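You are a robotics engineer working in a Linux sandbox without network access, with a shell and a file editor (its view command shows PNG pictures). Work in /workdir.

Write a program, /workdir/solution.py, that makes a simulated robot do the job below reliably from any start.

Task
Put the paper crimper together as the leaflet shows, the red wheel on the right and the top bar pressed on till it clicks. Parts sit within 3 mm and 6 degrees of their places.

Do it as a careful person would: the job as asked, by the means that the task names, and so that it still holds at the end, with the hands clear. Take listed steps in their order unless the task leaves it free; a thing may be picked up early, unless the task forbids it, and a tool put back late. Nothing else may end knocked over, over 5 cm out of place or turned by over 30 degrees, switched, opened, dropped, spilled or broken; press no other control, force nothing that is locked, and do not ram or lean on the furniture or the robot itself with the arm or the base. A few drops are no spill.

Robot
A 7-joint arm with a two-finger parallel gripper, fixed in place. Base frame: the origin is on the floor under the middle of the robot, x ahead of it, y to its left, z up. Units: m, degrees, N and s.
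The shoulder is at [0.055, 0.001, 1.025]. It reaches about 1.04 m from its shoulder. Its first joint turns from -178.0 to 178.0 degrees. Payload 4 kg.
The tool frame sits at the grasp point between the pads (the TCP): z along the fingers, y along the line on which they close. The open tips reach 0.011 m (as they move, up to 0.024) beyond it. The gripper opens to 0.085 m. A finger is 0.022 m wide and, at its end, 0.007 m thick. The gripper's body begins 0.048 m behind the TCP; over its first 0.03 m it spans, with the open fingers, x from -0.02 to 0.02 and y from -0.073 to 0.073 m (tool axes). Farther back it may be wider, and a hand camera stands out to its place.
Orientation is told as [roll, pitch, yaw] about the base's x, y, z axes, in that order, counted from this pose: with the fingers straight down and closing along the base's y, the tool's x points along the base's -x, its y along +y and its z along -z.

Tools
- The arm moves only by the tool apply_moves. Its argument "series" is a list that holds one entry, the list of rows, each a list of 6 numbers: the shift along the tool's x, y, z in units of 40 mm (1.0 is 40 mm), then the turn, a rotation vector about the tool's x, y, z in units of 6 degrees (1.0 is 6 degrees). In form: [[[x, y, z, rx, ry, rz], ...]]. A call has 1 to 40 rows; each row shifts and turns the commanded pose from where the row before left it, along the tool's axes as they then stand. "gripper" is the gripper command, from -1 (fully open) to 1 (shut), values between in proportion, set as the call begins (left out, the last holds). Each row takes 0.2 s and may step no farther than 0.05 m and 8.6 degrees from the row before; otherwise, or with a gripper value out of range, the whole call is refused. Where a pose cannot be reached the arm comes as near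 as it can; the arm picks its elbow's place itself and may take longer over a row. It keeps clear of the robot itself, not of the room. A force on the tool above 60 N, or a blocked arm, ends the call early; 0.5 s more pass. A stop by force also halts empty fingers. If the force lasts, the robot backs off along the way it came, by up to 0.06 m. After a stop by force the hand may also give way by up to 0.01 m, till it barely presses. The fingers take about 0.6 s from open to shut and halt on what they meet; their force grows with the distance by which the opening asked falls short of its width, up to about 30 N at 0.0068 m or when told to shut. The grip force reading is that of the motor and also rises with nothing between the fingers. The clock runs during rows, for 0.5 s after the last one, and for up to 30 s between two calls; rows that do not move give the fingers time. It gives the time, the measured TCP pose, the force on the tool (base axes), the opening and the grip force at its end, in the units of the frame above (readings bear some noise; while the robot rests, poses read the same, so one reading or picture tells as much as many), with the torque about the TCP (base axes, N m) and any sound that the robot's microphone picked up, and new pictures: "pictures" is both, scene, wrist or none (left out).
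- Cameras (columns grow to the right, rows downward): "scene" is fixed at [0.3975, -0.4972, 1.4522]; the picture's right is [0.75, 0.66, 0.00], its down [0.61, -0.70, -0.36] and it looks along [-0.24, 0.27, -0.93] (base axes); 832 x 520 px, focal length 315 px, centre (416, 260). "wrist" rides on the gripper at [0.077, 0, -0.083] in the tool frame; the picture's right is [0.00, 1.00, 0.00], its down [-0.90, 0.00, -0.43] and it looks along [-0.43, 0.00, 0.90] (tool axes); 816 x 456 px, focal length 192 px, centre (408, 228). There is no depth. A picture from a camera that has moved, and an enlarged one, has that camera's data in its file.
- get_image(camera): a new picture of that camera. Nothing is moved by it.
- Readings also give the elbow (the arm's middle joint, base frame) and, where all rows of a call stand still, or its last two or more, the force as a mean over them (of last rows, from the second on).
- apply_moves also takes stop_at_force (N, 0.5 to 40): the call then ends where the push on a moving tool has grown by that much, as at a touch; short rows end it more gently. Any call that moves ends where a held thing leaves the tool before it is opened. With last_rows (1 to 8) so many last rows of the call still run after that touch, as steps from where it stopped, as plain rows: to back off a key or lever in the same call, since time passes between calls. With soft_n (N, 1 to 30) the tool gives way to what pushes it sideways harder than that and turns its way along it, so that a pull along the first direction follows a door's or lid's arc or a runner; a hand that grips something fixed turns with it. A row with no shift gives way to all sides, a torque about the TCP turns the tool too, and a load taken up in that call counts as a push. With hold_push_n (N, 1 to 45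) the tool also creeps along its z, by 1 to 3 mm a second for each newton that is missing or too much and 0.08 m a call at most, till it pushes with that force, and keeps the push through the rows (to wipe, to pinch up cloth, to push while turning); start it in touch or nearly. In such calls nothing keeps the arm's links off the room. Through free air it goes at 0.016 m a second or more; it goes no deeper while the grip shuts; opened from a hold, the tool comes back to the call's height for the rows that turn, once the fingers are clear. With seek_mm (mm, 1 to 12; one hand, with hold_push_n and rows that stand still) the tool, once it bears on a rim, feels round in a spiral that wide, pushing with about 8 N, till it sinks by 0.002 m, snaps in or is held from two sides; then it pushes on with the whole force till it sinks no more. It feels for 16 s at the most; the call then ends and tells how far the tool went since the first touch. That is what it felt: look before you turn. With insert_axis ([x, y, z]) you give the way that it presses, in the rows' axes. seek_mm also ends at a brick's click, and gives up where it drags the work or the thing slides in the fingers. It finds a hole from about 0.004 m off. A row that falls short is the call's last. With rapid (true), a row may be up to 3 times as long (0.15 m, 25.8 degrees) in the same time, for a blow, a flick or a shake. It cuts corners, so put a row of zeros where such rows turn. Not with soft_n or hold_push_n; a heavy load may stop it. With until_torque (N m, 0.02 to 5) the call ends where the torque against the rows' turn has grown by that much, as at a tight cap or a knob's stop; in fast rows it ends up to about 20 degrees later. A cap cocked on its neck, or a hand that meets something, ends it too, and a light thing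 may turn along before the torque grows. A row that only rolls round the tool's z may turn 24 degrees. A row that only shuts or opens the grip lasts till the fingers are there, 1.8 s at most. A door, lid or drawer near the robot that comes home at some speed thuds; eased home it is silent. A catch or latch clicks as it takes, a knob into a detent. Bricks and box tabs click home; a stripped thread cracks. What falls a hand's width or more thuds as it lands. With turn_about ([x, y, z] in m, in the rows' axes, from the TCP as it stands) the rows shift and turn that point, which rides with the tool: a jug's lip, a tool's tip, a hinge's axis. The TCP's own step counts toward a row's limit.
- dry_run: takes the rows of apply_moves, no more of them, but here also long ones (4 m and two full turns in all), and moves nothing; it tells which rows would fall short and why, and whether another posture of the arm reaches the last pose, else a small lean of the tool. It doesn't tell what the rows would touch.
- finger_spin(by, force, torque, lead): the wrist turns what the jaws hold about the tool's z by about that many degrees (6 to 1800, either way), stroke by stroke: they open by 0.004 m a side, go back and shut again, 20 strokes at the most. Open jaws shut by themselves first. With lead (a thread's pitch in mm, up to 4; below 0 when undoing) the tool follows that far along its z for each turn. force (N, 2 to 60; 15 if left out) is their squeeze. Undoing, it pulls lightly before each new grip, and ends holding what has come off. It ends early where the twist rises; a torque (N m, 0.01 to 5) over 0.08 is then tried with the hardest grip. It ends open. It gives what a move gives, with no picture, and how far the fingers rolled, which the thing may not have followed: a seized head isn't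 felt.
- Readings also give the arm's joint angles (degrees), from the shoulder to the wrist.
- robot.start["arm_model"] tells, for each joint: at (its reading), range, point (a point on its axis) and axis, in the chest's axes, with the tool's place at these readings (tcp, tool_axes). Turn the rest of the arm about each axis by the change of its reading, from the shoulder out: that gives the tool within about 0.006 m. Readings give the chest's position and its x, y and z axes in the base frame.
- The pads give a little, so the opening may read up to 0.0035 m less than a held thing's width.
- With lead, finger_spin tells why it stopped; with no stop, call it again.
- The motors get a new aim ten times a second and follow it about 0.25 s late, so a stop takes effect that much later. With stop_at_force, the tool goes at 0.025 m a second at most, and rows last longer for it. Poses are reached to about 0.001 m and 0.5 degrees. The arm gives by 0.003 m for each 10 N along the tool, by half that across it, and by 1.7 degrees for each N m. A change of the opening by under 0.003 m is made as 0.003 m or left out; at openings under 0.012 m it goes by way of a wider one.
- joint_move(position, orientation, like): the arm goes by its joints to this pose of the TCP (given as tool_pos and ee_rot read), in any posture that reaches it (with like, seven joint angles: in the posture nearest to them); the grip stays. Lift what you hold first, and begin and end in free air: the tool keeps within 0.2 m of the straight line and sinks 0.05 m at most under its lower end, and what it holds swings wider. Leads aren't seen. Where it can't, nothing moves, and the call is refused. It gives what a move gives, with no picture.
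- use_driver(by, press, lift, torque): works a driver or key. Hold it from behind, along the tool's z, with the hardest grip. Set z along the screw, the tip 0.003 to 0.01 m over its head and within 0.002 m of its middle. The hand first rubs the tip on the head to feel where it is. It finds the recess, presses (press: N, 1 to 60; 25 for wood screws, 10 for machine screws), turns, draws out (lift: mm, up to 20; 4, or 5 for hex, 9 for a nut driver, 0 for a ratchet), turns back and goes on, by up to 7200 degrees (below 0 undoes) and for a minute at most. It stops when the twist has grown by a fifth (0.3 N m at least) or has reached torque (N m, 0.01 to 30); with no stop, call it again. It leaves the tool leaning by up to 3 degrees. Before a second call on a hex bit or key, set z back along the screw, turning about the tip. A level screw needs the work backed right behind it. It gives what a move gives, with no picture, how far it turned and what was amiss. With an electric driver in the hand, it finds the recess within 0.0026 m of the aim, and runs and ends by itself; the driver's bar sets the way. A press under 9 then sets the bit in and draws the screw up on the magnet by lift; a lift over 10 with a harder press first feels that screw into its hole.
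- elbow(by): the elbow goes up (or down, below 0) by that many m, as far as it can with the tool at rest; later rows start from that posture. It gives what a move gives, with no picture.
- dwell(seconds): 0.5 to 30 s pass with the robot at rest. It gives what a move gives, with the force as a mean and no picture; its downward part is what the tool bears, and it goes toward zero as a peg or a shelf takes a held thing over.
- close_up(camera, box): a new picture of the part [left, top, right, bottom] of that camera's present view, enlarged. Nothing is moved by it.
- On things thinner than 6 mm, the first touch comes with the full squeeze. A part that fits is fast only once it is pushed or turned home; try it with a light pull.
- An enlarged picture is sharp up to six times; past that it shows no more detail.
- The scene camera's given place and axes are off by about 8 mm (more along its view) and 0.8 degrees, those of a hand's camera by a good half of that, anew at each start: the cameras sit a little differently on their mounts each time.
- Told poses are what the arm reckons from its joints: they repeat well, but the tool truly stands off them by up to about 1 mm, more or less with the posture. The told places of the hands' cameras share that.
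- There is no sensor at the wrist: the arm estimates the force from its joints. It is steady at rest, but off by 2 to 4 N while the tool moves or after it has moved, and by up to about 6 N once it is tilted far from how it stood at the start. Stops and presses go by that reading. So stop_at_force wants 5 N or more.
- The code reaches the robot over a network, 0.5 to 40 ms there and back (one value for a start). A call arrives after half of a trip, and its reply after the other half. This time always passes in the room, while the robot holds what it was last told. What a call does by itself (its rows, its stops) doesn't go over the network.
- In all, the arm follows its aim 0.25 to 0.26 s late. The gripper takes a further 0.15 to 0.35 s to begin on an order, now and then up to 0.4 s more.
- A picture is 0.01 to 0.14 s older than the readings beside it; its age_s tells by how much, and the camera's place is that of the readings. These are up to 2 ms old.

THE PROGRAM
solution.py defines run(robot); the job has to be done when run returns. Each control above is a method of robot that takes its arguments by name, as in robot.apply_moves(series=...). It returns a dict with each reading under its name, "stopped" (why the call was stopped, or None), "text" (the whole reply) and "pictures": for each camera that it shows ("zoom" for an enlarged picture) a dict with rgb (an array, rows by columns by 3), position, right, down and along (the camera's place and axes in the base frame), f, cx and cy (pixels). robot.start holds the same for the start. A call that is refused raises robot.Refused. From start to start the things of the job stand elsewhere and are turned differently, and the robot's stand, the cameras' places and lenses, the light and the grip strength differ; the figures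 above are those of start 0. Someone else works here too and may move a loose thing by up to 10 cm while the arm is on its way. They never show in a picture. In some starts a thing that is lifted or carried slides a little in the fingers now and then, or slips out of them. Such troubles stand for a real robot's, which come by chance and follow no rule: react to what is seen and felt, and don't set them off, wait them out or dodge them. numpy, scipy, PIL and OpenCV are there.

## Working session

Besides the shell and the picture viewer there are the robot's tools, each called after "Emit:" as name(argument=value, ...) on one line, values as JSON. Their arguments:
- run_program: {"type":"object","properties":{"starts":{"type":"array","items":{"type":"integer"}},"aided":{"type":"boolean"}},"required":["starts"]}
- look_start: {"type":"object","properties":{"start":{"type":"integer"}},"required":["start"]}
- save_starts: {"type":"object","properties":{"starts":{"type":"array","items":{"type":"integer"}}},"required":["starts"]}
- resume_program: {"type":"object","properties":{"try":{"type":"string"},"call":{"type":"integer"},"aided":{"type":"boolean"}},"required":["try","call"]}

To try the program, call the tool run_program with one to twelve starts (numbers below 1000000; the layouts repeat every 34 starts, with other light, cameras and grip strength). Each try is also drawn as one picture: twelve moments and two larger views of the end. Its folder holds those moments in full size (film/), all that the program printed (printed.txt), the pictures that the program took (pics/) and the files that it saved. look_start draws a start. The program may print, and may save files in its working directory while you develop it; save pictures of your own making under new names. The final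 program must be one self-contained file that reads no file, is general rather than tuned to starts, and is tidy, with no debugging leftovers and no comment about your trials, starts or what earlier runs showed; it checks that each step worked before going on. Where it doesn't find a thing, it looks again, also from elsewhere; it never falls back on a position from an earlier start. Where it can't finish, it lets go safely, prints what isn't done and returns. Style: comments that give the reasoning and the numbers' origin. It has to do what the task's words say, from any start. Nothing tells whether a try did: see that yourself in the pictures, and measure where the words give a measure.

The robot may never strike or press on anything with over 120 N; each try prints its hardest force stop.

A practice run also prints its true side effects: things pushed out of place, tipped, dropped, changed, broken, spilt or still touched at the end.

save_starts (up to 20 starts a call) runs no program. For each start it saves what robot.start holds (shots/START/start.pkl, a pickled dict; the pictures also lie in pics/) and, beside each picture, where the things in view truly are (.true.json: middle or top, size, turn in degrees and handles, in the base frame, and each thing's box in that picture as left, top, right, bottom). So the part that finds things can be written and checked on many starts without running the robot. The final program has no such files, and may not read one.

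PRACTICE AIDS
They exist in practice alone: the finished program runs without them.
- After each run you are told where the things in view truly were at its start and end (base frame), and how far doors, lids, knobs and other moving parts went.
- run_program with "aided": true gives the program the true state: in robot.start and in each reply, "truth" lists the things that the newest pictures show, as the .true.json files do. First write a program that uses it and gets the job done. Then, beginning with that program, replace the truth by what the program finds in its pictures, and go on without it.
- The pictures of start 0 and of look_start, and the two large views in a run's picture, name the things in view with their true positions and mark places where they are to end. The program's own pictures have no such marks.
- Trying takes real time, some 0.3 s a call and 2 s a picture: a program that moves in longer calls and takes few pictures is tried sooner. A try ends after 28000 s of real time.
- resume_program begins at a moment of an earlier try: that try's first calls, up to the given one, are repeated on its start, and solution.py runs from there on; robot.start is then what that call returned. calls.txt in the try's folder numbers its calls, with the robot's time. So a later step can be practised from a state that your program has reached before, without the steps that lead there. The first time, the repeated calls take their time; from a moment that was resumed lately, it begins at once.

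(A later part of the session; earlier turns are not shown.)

```bash
cd /workdir; cat src/50_arm.py src/60_bench.py
```

```text
# ---------------------------------------------------------------------------
# The arm
# ---------------------------------------------------------------------------

FINGERS_DOWN = np.diag([-1.0, 1.0, -1.0])


class GiveUp(Exception):
    """The job cannot be carried on."""


class Setback(Exception):
    """Something is not as it was thought to be: look again and try anew."""


def tool_axes(yaw, pitch=0.0, roll=0.0):
    """Yaw 0 has the camera on the base's -x side; pitch raises the camera and turns its look downward."""
    return rot("z", yaw) @ rot("y", pitch) @ rot("x", roll) @ FINGERS_DOWN


def lean_and_yaw(T):
    """Splits a tool's orientation into a yaw and then a lean (a level rotation vector)."""
    z = T[:3, 2]
    lean = unit(np.cross(-UP, z)) * np.arccos(np.clip(-z[2], -1, 1))
    upright = Rotation.from_rotvec(-lean).as_matrix() @ T[:3, :3]
    return lean, heading(-upright[:, 0])


class Arm:
    def __init__(self, robot):
        self.robot = robot
        self.sounds = []
        self._read(robot.start)
        self.aim = self.tool.copy()
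        self.command = -1.0
        self.mount = np.zeros(6)
        wide = View(robot.start["pictures"]["wrist"])
        self.lens = wide
        self.camera_in_tool = inv(self.tool) @ wide.told
        model = robot.start["arm_model"]
        joints = np.array(model["point"])
        self.shoulder = np.array(robot.start["chest position"]) + joints[1]
        self.upper_arm = np.linalg.norm(joints[3] - joints[1])
        self.forearm = np.linalg.norm(joints[5] - joints[3])
        self.hand_length = np.linalg.norm(np.array(model["tcp"]) - joints[5])

    def _read(self, reply):
        self.reply = reply
        axes = Rotation.from_euler("xyz", reply["ee_rot"], degrees=True).as_matrix() @ FINGERS_DOWN
        self.tool = pose(reply["tool_pos"], axes)
        self.gap = reply["finger_gap"]
        self.sounds += re.findall(r"\w+", str(reply.get("heard") or ""))

    # -- what the arm can reach ---------------------------------------------

    def azimuth(self, point):
        return heading(point - self.shoulder)

    def outward(self, point):
        return unit((point - self.shoulder) * (1, 1, 0))

    def posture(self, T):
        """With the elbow up: the slack in the arm's stretch (m), the elbow, and the two last joints' angles."""
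        z = T[:3, 2]
        to_wrist = T[:3, 3] - self.hand_length * z - self.shoulder
        stretch = np.linalg.norm(to_wrist)
        along = to_wrist / stretch
        cos = np.clip((self.upper_arm ** 2 + stretch ** 2 - self.forearm ** 2) / (2 * self.upper_arm * stretch), -1, 1)
        elbow = self.upper_arm * (cos * along + np.sqrt(1 - cos ** 2) * unit(UP - along * along[2]))
        forearm = unit(to_wrist - elbow)
        y = unit(np.cross(z, forearm))
        twist = np.degrees(np.arctan2(np.cross(T[:3, 1], y) @ z, T[:3, 1] @ y))
        return self.upper_arm + self.forearm - stretch, self.shoulder + elbow, np.degrees(np.arccos(forearm @ z)), twist

    def reaches(self, T, twist_limit=160):
        """Margins from the joints' ends (117 and 175 degrees), from a straight wrist, and from a straight elbow."""
        slack, _, bend, twist = self.posture(T)
        return 0.006 < slack < 0.42 and 15 < bend < 112 and abs(twist) <= twist_limit

    def twist(self, T):
        """The last joint's angle; near its ends the present pose's sign is taken from the reading."""
        twist = self.posture(T)[3]
        if distance(T, self.aim) < 0.002 and angle_between(T, self.aim) < 1:
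            reading = self.reply["joint angles"][6]
            twist = reading + wrap(twist - reading)
        return twist

    def between(self, A, B, step=0.02, turn=6.0):
        """Poses from A to B, on an arc about the shoulder, with the wrist turning the way that avoids its end."""
        (lean_a, yaw_a), (lean_b, yaw_b) = lean_and_yaw(A), lean_and_yaw(B)
        a, b = A[:3, 3] - self.shoulder, B[:3, 3] - self.shoulder
        swing = heading(b) - heading(a)
        expected = self.twist(B) - self.twist(A) + swing
        spin = expected + wrap(yaw_b - yaw_a - expected)
        if distance(A, B) < 0.08 and angle_between(A, B) < 20:
            spin = wrap(spin)
        length = np.linalg.norm([np.radians(swing) * max(np.hypot(*a[:2]), np.hypot(*b[:2])),
                                 np.hypot(*a[:2]) - np.hypot(*b[:2]), a[2] - b[2]])
        count = int(max(1, np.ceil(length / step), np.ceil((abs(spin) + np.degrees(np.linalg.norm(lean_b - lean_a))) / turn)))
        poses = []
        for s in np.arange(1, count + 1) / count:
            radius = (1 - s) * np.hypot(*a[:2]) + s * np.hypot(*b[:2])
            p = self.shoulder + rot("z", heading(a) + s * swing) @ (radius, 0, (1 - s) * a[2] + s * b[2])
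            lean = Rotation.from_rotvec((1 - s) * lean_a + s * lean_b).as_matrix()
            poses.append(pose(p, lean @ tool_axes(yaw_a + s * spin)))
        return poses

    # -- moving --------------------------------------------------------------

    def follow(self, waypoints, step=0.03, turn=8.0, gap=None, **options):
        """Goes through the waypoints; tells whether it came to the last one unhindered.

        Rows count from the commanded pose, so that is tracked here as `aim`.
        """
        poses = [self.aim]
        for waypoint in waypoints:
            poses += self.between(poses[-1], waypoint, step, turn)
        # A last row that stands still lets the arm settle before a picture.
        poses.append(poses[-1])
        if gap is not None:
            self.command = float(np.clip(1 - 2 * gap / FULL_GAP, -1, 1))
        for first in range(0, len(poses) - 1, 40):
            part = poses[first:first + 41]
            rows = [(difference(A, B) / np.repeat([0.04, np.radians(6)], 3)).tolist() for A, B in zip(part, part[1:])]
            self._read(self.robot.apply_moves(series=[rows], gripper=self.command, **options))
            if self.reply["stopped"] or any(key.startswith("out of reach") for key in self.reply):
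                self.aim = self.tool.copy()
                return False
            # Moves end some 0.4 mm off at random; only an error that lasts is worth taking over.
            self.aim = nudged(part[-1], 0.15 * difference(part[-1], self.tool))
        return True

    def swing(self, T):
        """Goes to T by the joints and ends with the elbow up; rows would leave the elbow to drift."""
        _, _, bend, twist = self.posture(T)
        angles = Rotation.from_matrix(T[:3, :3] @ FINGERS_DOWN).as_euler("xyz", degrees=True)
        try:
            self._read(self.robot.joint_move(position=T[:3, 3].tolist(), orientation=angles.tolist(),
                                             like=[self.azimuth(T[:3, 3]), 35, 0, 65, 0, bend, twist]))
            self.aim = self.tool.copy() if self.reply["stopped"] else T
        except self.robot.Refused:
            self.follow([T])

    def set_gap(self, gap):
        """A call of one still row lasts till the fingers are there; a gap of 0 grips as hard as it can."""
        self.command = float(np.clip(1 - 2 * gap / FULL_GAP, -1, 1))
        self._read(self.robot.apply_moves(series=[[[0.0] * 6]], gripper=self.command))

    # -- looking -------------------------------------------------------------

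    def camera_at(self, tool):
        return nudged(tool @ self.camera_in_tool, self.mount)

    def look(self, points=None):
        """A wrist picture, enlarged to hold the given points."""
        if points is None:
            picture = self.robot.get_image(camera="wrist")["pictures"]["wrist"]
        else:
            size = self.lens.size
            at = np.clip(self.lens.project(points, self.camera_at(self.tool)), 0, size)
            # Past six times an enlargement shows no more.
            half = size / 2 * np.clip(np.max((np.ptp(at, axis=0) + 8) / size), 1 / 6, 1)
            middle = np.clip((at.min(0) + at.max(0)) / 2, half, size - half)
            corners = [int(round(c)) for c in (*(middle - half), *(middle + half))]
            picture = self.robot.close_up(camera="wrist", box=corners)["pictures"]["zoom"]
        return View(picture, self.mount, self.tool.copy(), self.gap)

    def viewpoint(self, target, yaw, pitch, away):
        """The tool pose that has the target `away` from the camera, 6 degrees off its axis, clear of the fingers."""
        R = tool_axes(yaw, pitch)
        sight = self.camera_in_tool[:3, :3] @ rot("x", 6) @ UP
        return pose(target - R @ (self.camera_in_tool[:3, 3] + away * sight), R)


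# ---------------------------------------------------------------------------
# What is known of the table and the things on it
# ---------------------------------------------------------------------------

BACK, FRONT, RIGHT, LEFT = 90, -90, 0, 180
HALF_TURN = pose(R=rot("z", 180))


def around(shape, T, margin):
    """Points that enclose the shape with a margin, for framing a picture."""
    return (apply(T, shape.corners)[:, None] + box(*[(-margin, margin)] * 3)).reshape(-1, 3)


class Bench:
    def __init__(self, frame):
        self.frame = frame
        self.white = np.ones(3, np.float32)
        self.edges = {}                                 # the table's, as poses with x outward
        # Till their foot is seen, the leaflets are taken to stand right behind the frame and to have no end.
        self.leaflets_end = 0.45
        self.leaflets = frame @ pose((self.leaflets_end, 0.045, 0))
        self.loose = {kind: [] for kind in KINDS}       # poses
        self.spots = {kind: [] for kind in KINDS}       # places on the table that have a kind's colour
        self.fitted = []                                # (kind, pose)
        self.clutter = np.zeros((0, 3))                 # points on things that are not of the kit
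        self.failed_grips = []                          # tool poses

    @property
    def level(self):
        return self.frame[2, 3]

    def under(self, points):
        """The points on the table's top straight below these."""
        return points * (1, 1, 0) + self.level * UP

    def things(self, but=None):
        """(shape, pose) of all that is known, but for the thing at that pose."""
        return ([(FRAME, self.frame)] + [(kind.shape, T) for kind, T in self.fitted]
                + [(kind.shape, T) for kind in KINDS for T in self.loose[kind] if T is not but])

    def wanted(self, kind):
        return kind.count - sum(other is kind for other, _ in self.fitted)

    def replace(self, kind, old, new):
        """Notes that a loose thing lies elsewhere; None for `old` adds it, None for `new` takes it away."""
        self.loose[kind] = [T for T in self.loose[kind] if T is not old] + ([] if new is None else [new])

    def margin(self, points):
        """How far points on the table's top lie inside its edges and clear of the leaflets."""
        right, back = np.moveaxis(apply(inv(self.leaflets), points)[..., :2], -1, 0)
        # The table reaches back at least as far as the leaflets' stand, which is 165 mm deep.
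        return np.min([np.maximum(right, -back), 0.165 - back]
                      + [-apply(inv(edge), points)[..., 0] for edge in self.edges.values()], 0)

    # -- seeing --------------------------------------------------------------

    def covered(self, view, margin):
        """A mask of the fingers and the known things, widened by a margin (m)."""
        known = np.max([silhouette(view, shape, T) for shape, T in self.things() + view.fingers], 0)
        return ndimage.maximum_filter(known, 1 + int(2 * margin * view.f / (view.eye[2] - self.level)))

    def on_table(self, view, margin):
        """A mask of where the view shows the table's top, or what lies on it."""
        ground, back = view.ground(self.level), inv(self.leaflets)
        behind = LEAFLETS.hides(apply(back, ground.reshape(-1, 3)), apply(back, view.eye)).reshape(ground.shape[:2])
        return (self.margin(ground) > margin) & ~behind

    def note_edges(self, view):
        """The frame is screwed on square to the table; the leaflet stands loose, and may be askew."""
        covered = self.covered(view, 0.004)

        def start(bearing, out):
            return self.frame @ pose(R=rot("z", bearing)) @ pose((out, 0, 0))

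        for bearing, span in ((FRONT, (-0.17, 0.17)), (RIGHT, (-0.18, 0.05)), (LEFT, (-0.05, 0.18))):
            edge = straight_edge(view, covered, start(bearing, 0.1), span, 1.5, (0.006, 0.1))
            if edge is not None:
                self.edges[bearing] = edge
        foot = straight_edge(view, covered, start(BACK, 0.047), (-0.15, 0.15), 12, (0.006,))
        if foot is not None:
            self.leaflets_end = edge_end(view, covered, foot) or self.leaflets_end
            self.leaflets = foot @ pose((0, -self.leaflets_end, 0), rot("z", -90))

    def note_light(self, view):
        """The grey table fills most of the ground round the frame."""
        x, y = np.meshgrid(np.arange(-0.25, 0.25, 0.005), np.arange(-0.18, 0.04, 0.005))
        at = view.project(apply(self.frame, np.c_[x.ravel(), y.ravel(), np.zeros(x.size)]))
        colours = view.sample(at[view.inside(at)]) + 1
        self.white = np.median(colours / colours.mean(1, keepdims=True), 0)

    def colour_of(self, kind, view):
        maps = colour_maps(view, self.white, self.level)
        return np.max([maps[name] for name in kind.colours], 0)

    def unexplained(self, kind, view):
        """A mask of the view without the fingers and the known things that could be taken for this kind."""
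        alike = [other.shape for other in KINDS if set(other.colours) & set(kind.colours)]
        # The rest's wood has the brass's hue where it glares, and its shadows are as dark as the bar.
        alike += [other.shape for other in KINDS[:KINDS.index(kind)] if kind in (BLOCK, BAR)]
        return 1 - np.max([silhouette(view, shape, T) for shape, T in self.things() if shape in alike]
                          + [silhouette(view, *view.fingers[0])], 0)

    def take_stock(self, views):
        """Finds the loose things anew, as far as they lie the usual way up."""
        self.loose, self.spots = ({kind: [] for kind in KINDS} for _ in range(2))
        on_table = [self.on_table(view, 0) for view in views]
        maps = [colour_maps(view, self.white, self.level) for view in views]
        for kind in filter(self.wanted, KINDS):
            finds = [find for shot in zip(views, maps, on_table) for find in self._detect(kind, *shot)]
            for find in sorted(finds, key=lambda find: -find.merit):
                if len(self.loose[kind]) < self.wanted(kind) and not self._overlaps(kind, find.pose):
                    self.loose[kind].append(find.pose)
        for view in views:
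            self.note_edges(view)
        self.note_clutter(views)

    def _detect(self, kind, view, maps, on_table):
        free = self.unexplained(kind, view)
        colour = np.max([maps[name] for name in kind.colours], 0) * free
        per_metre = view.f / (view.eye[2] - self.level)
        length = np.ptp(kind.shape.corners, axis=0).max()
        stance = raised(kind.stances[0], self.level)
        for peak in peaks(maps[kind.colours[0]] * free * on_table, kind.mark_width * per_metre,
                          0.6 * length * per_metre, kind.count + 2):
            spot = view.on_level(peak, apply(stance, kind.mark)[2])
            self.spots[kind].append(spot)
            guesses = spun(stance, kind.mark, spot, 180 if kind.twofold else 360)
            yield from filter(plausible, locate([(view, colour)], kind.shape, guesses, max(0.01, 0.25 * length), self.things()))

    def _overlaps(self, kind, T):
        """Whether a known thing takes up that place; it may be the same one, seen in another view."""
        inside = [np.vstack([shape.skin, [centre for centre, _ in shape.spheres]]) for shape, _ in self.things()]
        return (any(distance(T, U) < 0.015 for U in self.loose[kind])
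                or any(kind.shape.clearance(apply(inv(T) @ U, points), 0.0) < -3.5 * MM
                       for points, (_, U) in zip(inside, self.things())))

    def note_clutter(self, views):
        """Coloured patches that no known thing explains are taken to stand 50 mm high."""
        points = []
        for view in views:
            ground, least = view.ground(self.level), int(0.007 * view.f / (view.eye[2] - self.level))
            odd = (hue_sat_val(view.rgb / self.white)[1] > 0.3) & (self.covered(view, 0.01) == 0)
            points.append(ground[ndimage.minimum_filter(odd & self.on_table(view, 0.01), least)])
        points = np.vstack(points)
        _, first = np.unique(np.floor(points[:, :2] / 0.008), axis=0, return_index=True)
        self.clutter = np.vstack([points[first] + height * UP for height in (0.005, 0.02, 0.035, 0.05)])

    def identify(self, kind, views, near, seat):
        """The Find of a fallen thing, from close views all round; it may lie any way up, on anything, or in its seat."""
        things, shots, marks = self.things(), [], []
        for view in views:
            free = self.unexplained(kind, view)
            # Where a look-alike stands behind it, the colour speaks neither for the thing nor against it.
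            shots.append((view, np.where(free, self.colour_of(kind, view), np.float32(0.4))))
            marks.append((view, colour_maps(view, self.white, self.level)[kind.colours[0]] * free))
        spot = meeting_point(marks, self.under(near), kind.mark_width)
        radius = max(0.01, 0.25 * np.ptp(kind.shape.corners, axis=0).max())
        loosely = dict(slide=0.01, sink=0.01, tilt=15)
        finds = [settle(shots, kind.shape, seat, things, **loosely)]
        for stance in kind.stances:
            finds += locate(shots, kind.shape, spun(raised(stance, self.level), kind.mark, spot, 360), radius, things)
        best = max(finds, key=lambda find: find.merit)
        if best.edges < 0.75 or best.colour < 0.6:
            guesses = [T for R in kind.tilts() for T in spun(pose(spot - R @ kind.mark, R), kind.mark, spot, 360, 10)]
            finds += locate(shots, kind.shape, guesses, radius, things, rise=radius, tries=24, **loosely)
            # A pose that is free to tilt always fits a little better.
            best = max(finds, key=lambda find: find.merit + 0.04 * (find is best))
        return best if plausible(best) and not self._overlaps(kind, best.pose) else None

    def refind(self, kind, T, view):
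        """The Find of a loose thing near where it is thought to lie, or None."""
        middle = apply(T, kind.shape.corners.mean(0))
        guesses = [turned_about_up(T, a, middle) for a in range(-12, 13, 6)]
        finds = locate([(view, self.colour_of(kind, view))], kind.shape, guesses, 0.012, self.things(but=T))
        return next(filter(plausible, finds), None)

    def in_hand(self, grip, view):
        """The Find of the held part, or None. Between flat pads it can only slide along them and turn in their plane."""
        kind = grip.kind
        colour, things = self.colour_of(kind, view), self.things()
        pads = pose((0, 0, tip_reach(grip.width) - 0.008))

        def place(x):
            return nudged(view.tool @ pads, x) @ inv(pads) @ grip.hold

        def fitted(along, out, turn, freedom):
            spread = np.array([MM * freedom, MM, 0.7 * MM * freedom, 0.01, 0.015 * freedom, 0.01])
            x, edges = fit([Sighting(view, kind.shape, place, things)], [along * MM, 0, out * MM, 0, np.radians(turn), 0],
                           spread, [3, 2, 1.3, 0.8, 0.5], np.zeros(6))
            return appraise(view, colour, kind.shape, place(x), edges, things)

        best = fitted(0, 0, 0, 1)
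        if best.edges < 0.8:
            slid = max((fitted(*start, 8) for start in itertools.product((0, -5, 5), (0, 5, -5, 10), (0, -10, 10, -20, 20, -30, 30))),
                       key=lambda find: find.edges)
            if slid.edges > best.edges + 0.1 or not plausible(best):
                best = slid
        return best if plausible(best) else None

    # -- room to move --------------------------------------------------------

    def obstacles(self, but=None):
        return np.vstack([apply(T, shape.skin) for shape, T in self.things(but)] + [self.clutter])

    def room(self, obstacles, shape, T, enough=0.012):
        """The least distance from a shape to the obstacles' points, the leaflets and any wall beside the table."""
        least = shape.clearance(apply(inv(T), obstacles), enough)
        walls = [-apply(inv(edge) @ T, shape.corners)[:, 0].max() for bearing, edge in self.edges.items() if bearing != FRONT]
        # These lines are known to some 5 mm only.
        return min(least, min(walls + [LEAFLETS.apart(shape, inv(self.leaflets) @ T)]) - 0.006)

    def over_table(self, shape, T):
        return apply(T, shape.corners)[:, 2].min() - self.level
```

```bash
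cd /workdir; cat src/70_plan.py src/x_debug.py
```

```text
# ---------------------------------------------------------------------------
# Planning grips and ways
# ---------------------------------------------------------------------------

LIFT = 0.06             # over a grip; the highest loose thing, the red wheel in the rest, stands 49 mm
PITCHES = (0, 10, -10, 20, -20, 30, -30, 45, -45, 55)

# tool: the pose that takes the part; hold: the part's pose in the tool; gap: the opening on the way down.
Grip = collections.namedtuple("Grip", "cost kind tool hold width gap")


class Planner:
    """Works out where the hand may go, with the thing at `moving` left out of the obstacles.

    Costs count in degrees of the tool's lean; a millimetre of room short of 8 costs as much as 5.
    """

    def __init__(self, arm, bench, moving=None):
        self.arm, self.bench = arm, bench
        self.obstacles = bench.obstacles(but=moving)

    def room(self, tool, gap, load=None):
        room = self.bench.room(self.obstacles, hand(gap), tool)
        return room if load is None else min(room, self.bench.room(self.obstacles, load[0], tool @ load[1]))

    def strain(self, tool, rise):
        """The cost of the arm's posture for going straight down to this pose; endless where it can't."""
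        if not (self.arm.reaches(tool) and self.arm.reaches(raised(tool, rise))):
            return np.inf
        slack, _, _, twist = self.arm.posture(raised(tool, rise))
        return 0.03 * abs(twist) + 0.5 * max(0, abs(twist) - 130) + max(0, 15 - slack / MM) + 60 * abs(tool[2, 1])

    def tightness(self, tool, gap, rise, least=1.5 * MM):
        """The cost of what stands near the hand on its way straight down to this pose."""
        room = np.inf
        for height in np.linspace(0, rise, 4):
            room = min(room, self.room(raised(tool, height), gap))
            if room < least:
                return np.inf
        return 5 * max(0, 8 - room / MM)

    # -- grips ---------------------------------------------------------------

    def grips(self, kind, T):
        """The grips that the arm reaches on a thing lying at T, the cheapest first; room is not yet tested."""
        found = []
        for (cost, axis, middle, width, past), side, roll in itertools.product(
                kind.pinches, SIDES, (0, 12, -12, 24, -24) if kind.rolls else (0,)):
            y = side * T[:3, :3] @ rot("x", roll)[:, axis]
            for pitch in PITCHES if abs(y[2]) < 0.6 else ():
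                z = Rotation.from_rotvec(np.radians(pitch) * y).apply(unit(y * y[2] - UP))
                tips = apply(T, np.array(middle) * MM) + past * MM * z
                tool = pose(tips - tip_reach(width * MM) * z, np.c_[np.cross(y, z), y, z])
                # The tips swing farthest out when shut, and must clear the table then.
                rise = max(0, 1.5 * MM - self.bench.over_table(hand(width * MM), tool))
                tool = raised(tool, rise)
                # A grip that has failed before is tried again only when there is no other.
                tried = sum(distance(tool, other) < 0.008 and angle_between(tool, other) < 8 for other in self.bench.failed_grips)
                if rise < 0.008:
                    found.append(Grip(cost + abs(pitch) + 2 * rise / MM + 40 * tried + self.strain(tool, LIFT),
                                      kind, tool, inv(tool) @ T, width * MM, None))
        return sorted((grip for grip in found if grip.cost < np.inf), key=lambda grip: grip.cost)

    def opened(self, grip):
        """The grip with its opening chosen: 8 mm to spare on each side, or less where it is cramped."""
        T, shape = grip.tool @ grip.hold, grip.kind.shape
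        best = (np.inf, 0.0)
        for spare in (8, 5, 3):
            gap, cost = grip.width + 2 * spare * MM, 3 * (8 - spare)
            if cost < best[0] and all(hand(gap).clearance(apply(inv(raised(grip.tool, height)) @ T, shape.skin), 2 * MM)
                                      > 1.5 * MM for height in (0, 0.007, 0.014, 0.021)):
                best = min(best, (cost + self.tightness(grip.tool, gap, LIFT), gap))
        # It is better to take a thing from the side where the uprights do not hide it.
        in_frame = inv(self.bench.frame)
        hidden = FRAME.hides(apply(in_frame @ T, shape.skin[::10]), (in_frame @ self.arm.camera_at(grip.tool))[:3, 3]).mean()
        return grip._replace(cost=grip.cost + best[0] + 25 * hidden, gap=best[1])

    def open_grips(self, kind, T):
        """The grips that have room, the cheapest first."""
        return sorted((grip for grip in map(self.opened, self.grips(kind, T)) if grip.cost < np.inf), key=lambda grip: grip.cost)

    def handy(self, tool, width):
        """Whether the hand points downward, with its fingers about level and clear of the table."""
        return tool[2, 2] < -0.55 and abs(tool[2, 1]) < 0.35 and self.bench.over_table(hand(width), tool) > MM

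    def landing(self, hold, width, goals, rise):
        """Of the (cost, pose) goals for a held part, the cheapest as (cost, pose); the cost is endless if none fits."""
        best = (np.inf, None)
        goals = [(cost + self.strain(goal @ inv(hold), rise), goal) for cost, goal in goals if self.handy(goal @ inv(hold), width)]
        for cost, goal in sorted(goals, key=lambda pair: pair[0]):
            if cost < best[0]:
                cost += self.tightness(goal @ inv(hold), width + 8 * MM, rise)
                best = min(best, (cost, goal), key=lambda pair: pair[0])
        return best

    def seats(self, step):
        turns = [np.eye(4), HALF_TURN] if step.kind.twofold else [np.eye(4)]
        return [(0 if step.kind.rolls else 2 * abs(lean), self.bench.frame @ step.seat @ pose(R=rot("x", lean)) @ turn)
                for lean in step.leans for turn in turns]

    def straight_in(self, step, T):
        """The best grip that takes the part from T to its seat at one go, or None."""
        best = None
        for grip in self.grips(step.kind, T):
            limit = np.inf if best is None else best.cost
            if grip.cost < limit:
                grip = grip._replace(cost=grip.cost + self.landing(grip.hold, grip.width, self.seats(step), step.hover)[0])
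            if grip.cost < limit:
                grip = self.opened(grip)
            if grip.cost < limit:
                best = grip
        return best

    # -- laying a part elsewhere ---------------------------------------------

    def free_places(self, kind, stance, near):
        """(cost, pose) for laying a thing on the table in that stance, with room all round and in easy reach."""
        bench, places = self.bench, []
        taken = cKDTree(np.vstack([self.obstacles, apply(bench.frame @ STEPS[0].seat, RED_ROLLER.shape.skin)])[:, :2])
        outline = kind.shape.skin[::7]
        for x, y, yaw in itertools.product(np.arange(-0.3, 0.31, 0.025), np.arange(-0.16, 0.01, 0.02), range(0, 360, 30)):
            T = bench.frame @ pose((x, y, 0), rot("z", yaw)) @ stance
            points = apply(T, outline)
            radius = np.hypot(*(T[:2, 3] - self.arm.shoulder[:2]))
            if 0.4 < radius < 0.72 and bench.margin(bench.under(points)).min() > 0.015:
                room = taken.query(points[:, :2], distance_upper_bound=0.06)[0].min()
                if room > 0.026:
                    places.append((max(0, 50 - room / MM) + 50 * np.linalg.norm(T[:3, 3] - near), T))
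        return sorted(places, key=lambda place: place[0])

    def stances(self, kind, grip):
        """The stances in which a thing in this grip can be set on the table, the most upright first."""
        turns = [np.eye(4), HALF_TURN] if kind.twofold else [np.eye(4)]
        stances = [S @ turn for S in kind.stances if S is not IN_REST for turn in turns[:1 if abs(S[2, 2]) > 0.9 else 2]]
        return sorted((S for S in stances if self.handy(raised(S, self.bench.level) @ inv(grip.hold), grip.width)),
                      key=lambda S: -S[2, 2])

    def leads_on(self, step, T):
        """Whether a part laid at T could go straight in from there, or else be turned a good way toward upright."""
        if T[2, 2] > 0.9:
            return self.straight_in(step, T) is not None
        return self.toppling(step.kind, T) is not None or any(self.opened(grip).cost < np.inf for grip in self.grips(step.kind, T)
                   if any(S[2, 2] > T[2, 2] + 0.5 for S in self.stances(step.kind, grip)))

    def elsewhere(self, step, T):
        """A grip and a place on the table that bring the part nearer to going in, as upright as it can be set."""
        options = [(grip, S) for grip in self.open_grips(step.kind, T) for S in self.stances(step.kind, grip)]
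        places = {}
        for grip, S in sorted(options, key=lambda option: option[0].cost - 200 * round(option[1][2, 2]))[:12]:
            if S.tobytes() not in places:
                places[S.tobytes()] = self.free_places(step.kind, S, T[:3, 3])
            fitting = (place for _, place in places[S.tobytes()][:400]
                       if self.landing(grip.hold, grip.width, [(0, place)], LIFT)[0] < 40)
            for place in itertools.islice(fitting, 12):
                if self.leads_on(step, place):
                    return grip, place
        return None

    # -- pushing what cannot be gripped ---------------------------------------

    def slides(self, kind, T):
        """(gain, direction, length) of straight slides that bring a thing into the open or into reach, the best first."""
        bench, points = self.bench, apply(T, kind.shape.skin[::5])
        tall = cKDTree(self.obstacles[self.obstacles[:, 2] > points[:, 2].min() + 0.003, :2])

        def ease(by):
            margin = bench.margin(bench.under(points + by)).min()
            radius = np.hypot(*(points.mean(0) + by - self.arm.shoulder)[:2])
            return min(tall.query((points + by)[:, :2])[0].min(), margin, 0.04) - 2 * max(0, radius - 0.7), margin

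        slides, (at_first, margin) = [], ease(np.zeros(3))
        room = min(bench.room(self.obstacles, kind.shape, raised(T, 0.002)), 0.004)
        for bearing in range(0, 360, 15):
            d, best = rot("z", bearing)[:, 0], (0.008, 0.0)
            for length in np.arange(0.01, 0.141, 0.01):
                now, inside = ease(d * length)
                if inside < min(margin, 0.03) or bench.room(self.obstacles, kind.shape, shifted(T, d * length + 0.002 * UP)) < room - MM:
                    break
                best = max(best, (now - at_first - 0.15 * length, length))
            if best[1]:
                slides.append((best[0], d, best[1]))
        return sorted(slides, key=lambda slide: -slide[0])

    def toppling(self, kind, T):
        """For a flat thing that stands on edge: the direction that lays it on its underside, if it has room to fall."""
        if kind not in (PLATE, BAR) or abs(T[2, 2]) > 0.3:
            return None
        d, foot = unit(T[:3, 2] * (-1, -1, 0)), self.bench.under(T[:3, 3])
        R = Rotation.from_rotvec(np.pi / 2 * np.cross(UP, d)).as_matrix()
        lying = pose(foot - R @ foot, R) @ T
        free = all(self.bench.room(self.obstacles, kind.shape, shifted(lying, d * skid)) > 0.005
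                   and self.bench.margin(self.bench.under(apply(lying, kind.shape.corners) + d * skid)).min() > 0.01
                   for skid in (0, 0.015))
        return d if free else None

    def push(self, kind, T):
        """The fingertips' pose behind a thing, their gap, and the pose that they push it to; or None."""
        points = apply(T, kind.shape.skin)
        middle, d = points.mean(0), self.toppling(kind, T)
        if d is None:
            # Pushed low, a thing slides; the second height clears the frame's base.
            slides, heights = self.slides(kind, T), [h for h in points[:, 2].min() + (0.003, 0.0105) if h < middle[2] + 0.002]
        else:
            # Its top has to move by 14 mm at most before its weight takes it over.
            slides, heights = [(0, d, 0.024)], [points[:, 2].max() - 0.01]
        leans = [(0, 0)] + [(a * np.cos(b), a * np.sin(b)) for a in (15, 30) for b in np.arange(8) * np.pi / 4]
        best = (np.inf, None)
        for (gain, d, length), lean, turn, height in itertools.product(slides, leans, (0, 180, 90, -90), heights):
            cost = np.hypot(*lean) + 1000 * (height - gain)
            if cost >= best[0]:
                continue
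            # Side by side, the two tips keep a long thing from swinging round.
            gap = 0.0 if turn % 180 else np.clip(0.5 * np.ptp(points @ np.cross(UP, d)) - 0.014, 0, 0.06)
            R = tool_axes(heading(d) + turn, *lean)
            tool = pose(middle - tip_reach(gap) * R[:, 2] + d * ((points - middle) @ d).min(), R)
            tool = raised(tool, height - apply(tool, hand(gap).corners)[:, 2].min())
            while hand(gap).clearance(apply(inv(tool), np.vstack([points, points - 0.02 * UP])), 0.003) < 0.003:
                tool = shifted(tool, -0.002 * d)
            cost += self.strain(tool, LIFT)
            for ahead in (0, length + 0.004, length / 2):
                cost += self.tightness(shifted(tool, ahead * d), gap, LIFT) / 2 if cost < best[0] else 0
            if cost < best[0]:
                best = (cost, (tool, gap, shifted(tool, (length + 0.004) * d)))
        return best[1]

    # -- ways through the air ------------------------------------------------

    def eased(self, tool):
        """The pose, drawn in toward the robot as far as it takes to reach it."""
        for _ in range(40):
            if self.arm.posture(tool)[0] > 0.006:
                break
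            tool = shifted(tool, -0.005 * self.arm.outward(tool[:3, 3]))
        return tool

    def way(self, start, goal, gap, load=None):
        """Waypoints up, across and down, as low as leaves a centimetre of room; failing that, the roomiest."""
        ends = min(self.room(start, gap, load), self.room(goal, gap, load), 0.011) - MM
        best = (0.0, None)
        for lift in np.arange(0, 0.22, 0.02):
            a, b = (self.eased(raised(T, max(start[2, 3], goal[2, 3]) + lift - T[2, 3])) for T in (start, goal))
            across = [a] + [self.eased(T) for T in self.arm.between(a, b, 0.03, 8)]
            up_and_down = self.arm.between(start, a) + self.arm.between(b, goal)
            room = min(min(self.room(T, gap, load) for T in across),
                       min(self.room(T, gap, load) for T in up_and_down) + 0.01 - ends)
            if load is not None and min(self.bench.over_table(load[0], T @ load[1]) for T in across) < 0.03:
                continue
            best = max(best, (room, across + [goal]), key=lambda pair: pair[0])
            if room >= 0.01:
                break
        return best[1]


import time as _t, traceback as _tb, pickle as _pk
import warnings;warnings.filterwarnings('ignore')
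np.set_printoptions(precision=1,suppress=True,linewidth=200)
_L=open('log.txt','w');_S={'n':0,'view':None,'job':None,'sum':[]}
_KEEP=True
def _log(*a):
    j=_S['job'];print(f"[{j.arm.reply['time']:.0f}s c{_t.process_time():.0f}]" if j else '',*a,file=_L,flush=True)
def _rel(T):
    b=_S['job'].bench
    if T is None: return None
    D=inv(b.frame)@T if b else T
    return '[%.1f %.1f %.1f|%.1f %.1f %.1f]'%(*(D[:3,3]*1000),*Rotation.from_matrix(D[:3,:3]).as_euler('xyz',degrees=True))
def _draw(v,items,name):
    im=np.ascontiguousarray(np.clip(v.rgb[:,:,::-1],0,255).astype(np.uint8))
    for k,(S,T) in enumerate(items):
        i,at,n=v.edges_of(S,T,[x for j,x in enumerate(items) if j!=k])
        for u in np.round(at).astype(int): im[u[1]:u[1]+2,u[0]]=(255,0,255)
    _S['n']+=1;cv2.imwrite(f"d{_S['n']:02d}_{name}.jpg",im,[1,90]);return f"d{_S['n']:02d}"
def _wrap(cls,name,after=None,before=None):
    f=getattr(cls,name)
    def g(self,*a,**k):
        if before: before(self,*a,**k)
        r=f(self,*a,**k)
        if after: after(self,r,*a,**k)
        return r
    setattr(cls,name,g)
_vi=View.__init__
def _vinit(s,p,mount=np.zeros(6),tool=None,gap=None):
    _vi(s,p,mount,tool,gap);s._raw=(p,mount.copy(),tool,gap)
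View.__init__=_vinit
def _pack(v):
    p,m,t,g=v._raw;q={k:p[k] for k in('position','right','down','along','f','cx','cy')};q['png']=cv2.imencode('.png',np.asarray(p['rgb'],np.uint8))[1];return q,m,t,g
def _keep(name,views,**o):
    if not _KEEP: return
    j=_S['job'];b=j.bench
    _pk.dump(dict(views=[_pack(v) for v in views],frame=b.frame,white=b.white,edges=b.edges,leaflets=b.leaflets,clutter=b.clutter,loose={k.name:v for k,v in b.loose.items()},fitted=[(k.name,T) for k,T in b.fitted],truth=_S.get('truth'),**o),open(f"k{_S['n']:02d}_{name}.pkl",'wb'))
class _Spy:
    def __init__(s,r): s.r=r
    def __getattr__(s,n):
        f=getattr(s.r,n)
        if n in('close_up','get_image'):
            def g(**k):
                x=f(**k);_S['truth']=x.get('truth');return x
            return g
        return f
_wrap(Job,'__init__',lambda s,r,*a:_S.update(job=s))
def _mv(s,r,*a,**k):
    R=s.reply;_log('  move',r,_rel(s.tool@pose(R=FINGERS_DOWN)),'gap',round(s.gap*1000,1),'F',R['force'],'j',np.round(R['joint angles']).astype(int),(R['stopped'] or '')[:60],R.get('heard',''),[l[:80] for l in R['text'].splitlines() if 'reach' in l] or '')
_wrap(Arm,'follow',_mv);_wrap(Arm,'swing',_mv);_wrap(Arm,'set_gap',_mv)
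_wrap(Arm,'look',lambda s,r,*a:_S.update(view=r))
def _F(f): return None if f is None else f'e{f.edges:.2f} c{f.colour:.2f} s{f.seen:.2f} {_rel(f.pose)}'
def _rf(s,r,kind,T,v):
    _log('refind',kind.name,_F(r),_draw(v,[(kind.shape,r.pose if r else T)],'refind'));_keep('refind',[v],kind=kind.name,T=T)
_wrap(Bench,'refind',_rf)
def _stock(s,r,views):
    _log('stock',' '.join(k.name[:5]+_rel(T) for k in KINDS for T in s.loose[k]),[_draw(v,s.things(),'stock') for v in views[-2:]],_rel(s.leaflets),{k:int(distance(s.frame,a)*1000) for k,a in s.edges.items()});_keep('stock',views)
_wrap(Bench,'take_stock',_stock)
_wrap(Job,'measure_frame',lambda s,r:_log('frame',s.bench.frame[:3,3]*1000,round(heading(s.bench.frame[:3,0]),2),'mount',s.arm.mount[:3]*1000,np.degrees(s.arm.mount[3:])))
def _pitch(T): return round(float(np.degrees(np.arcsin(T[2,0]))))
_wrap(Job,'take',None,lambda s,T,g:_log('TAKE',g.kind.name,_rel(T),'cost',round(g.cost),'pitch',_pitch(g.tool),'w',g.width,'gap',round(g.gap,3)))
_ap=appraise
def appraise(*a):
    f=_ap(*a);_S.setdefault('finds',[]).append(f);return f
def _ih(s,r,grip,v):
    kind=grip.kind;f=_S['finds'];b=r or max(f,key=lambda f:f.edges);d=difference(grip.hold,inv(v.tool)@b.pose)
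    _log('hold' if r else 'hold FAIL',_F(b),f'nom e{f[0].edges:.2f} max e{max(x.edges for x in f):.2f} slid',d[:3]*1000,np.degrees(d[3:]),_draw(v,[(kind.shape,b.pose)]+s.things(),'hold'));_keep('hold',[v],kind=kind.name,grip=tuple(grip._replace(kind=kind.name)))
    if np.linalg.norm(d[:3])>0.0025 or np.linalg.norm(d[3:])>0.05: _S['sum'].append(f'slid({kind.name[:5]})')
_wrap(Bench,'in_hand',_ih,lambda *a:_S.update(finds=[]))
_wrap(Job,'put',lambda s,r,*a,**k:_log('PUT',_rel(r[0]),'short',round(r[1]*1000,1)))
def _se(s,r,step,T):
    f=_S['finds'][-1];_log('seated',r,_F(f),_draw(_S['view'],[(step.kind.shape,f.pose)]+s.bench.things(),'seated'));_keep('seated',[_S['view']],kind=step.kind.name,T=T)
    if not r: _S['sum'].append(f'unseated({step.kind.name[:5]})')
_wrap(Job,'seated',_se)
def _id(s,r,kind,views,near,seat):
    _log('IDENT',kind.name,_rel(pose(near)),_F(r),[_draw(v,[(kind.shape,r.pose)] if r else [],'ident') for v in views]);_keep('ident',views,kind=kind.name,near=near,seat=seat)
    _S['sum'].append(f'id({kind.name[:5]} {r and round(r.pose[2,2],1)})')
_wrap(Bench,'identify',_id)
_wrap(Planner,'push',lambda s,r,kind,T:(_log('PUSH',r and (_rel(r[0]),r[1],_rel(r[2]))),_S['sum'].append('push')))
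_wrap(Job,'lay_aside',None,lambda s,step,T:(_log('ASIDE',step.kind.name,_rel(T)),_S['sum'].append(f'aside({step.kind.name[:5]})')))
_si=Setback.__init__
def _sb(self,*a): _si(self,*a);_log('SETBACK',*a);_S['sum'].append(a[0][-22:])
Setback.__init__=_sb
_run=run
def run(robot):
    try: _run(_Spy(robot))
    except Exception: _log(_tb.format_exc());print('CRASH',_tb.format_exc()[-300:])
    _log('END',_S['job'].arm.sounds);print('; '.join(k+(f' x{n}' if n>1 else '') for k,n in collections.Counter(_S['sum']).items()),_S['job'].arm.sounds)
```

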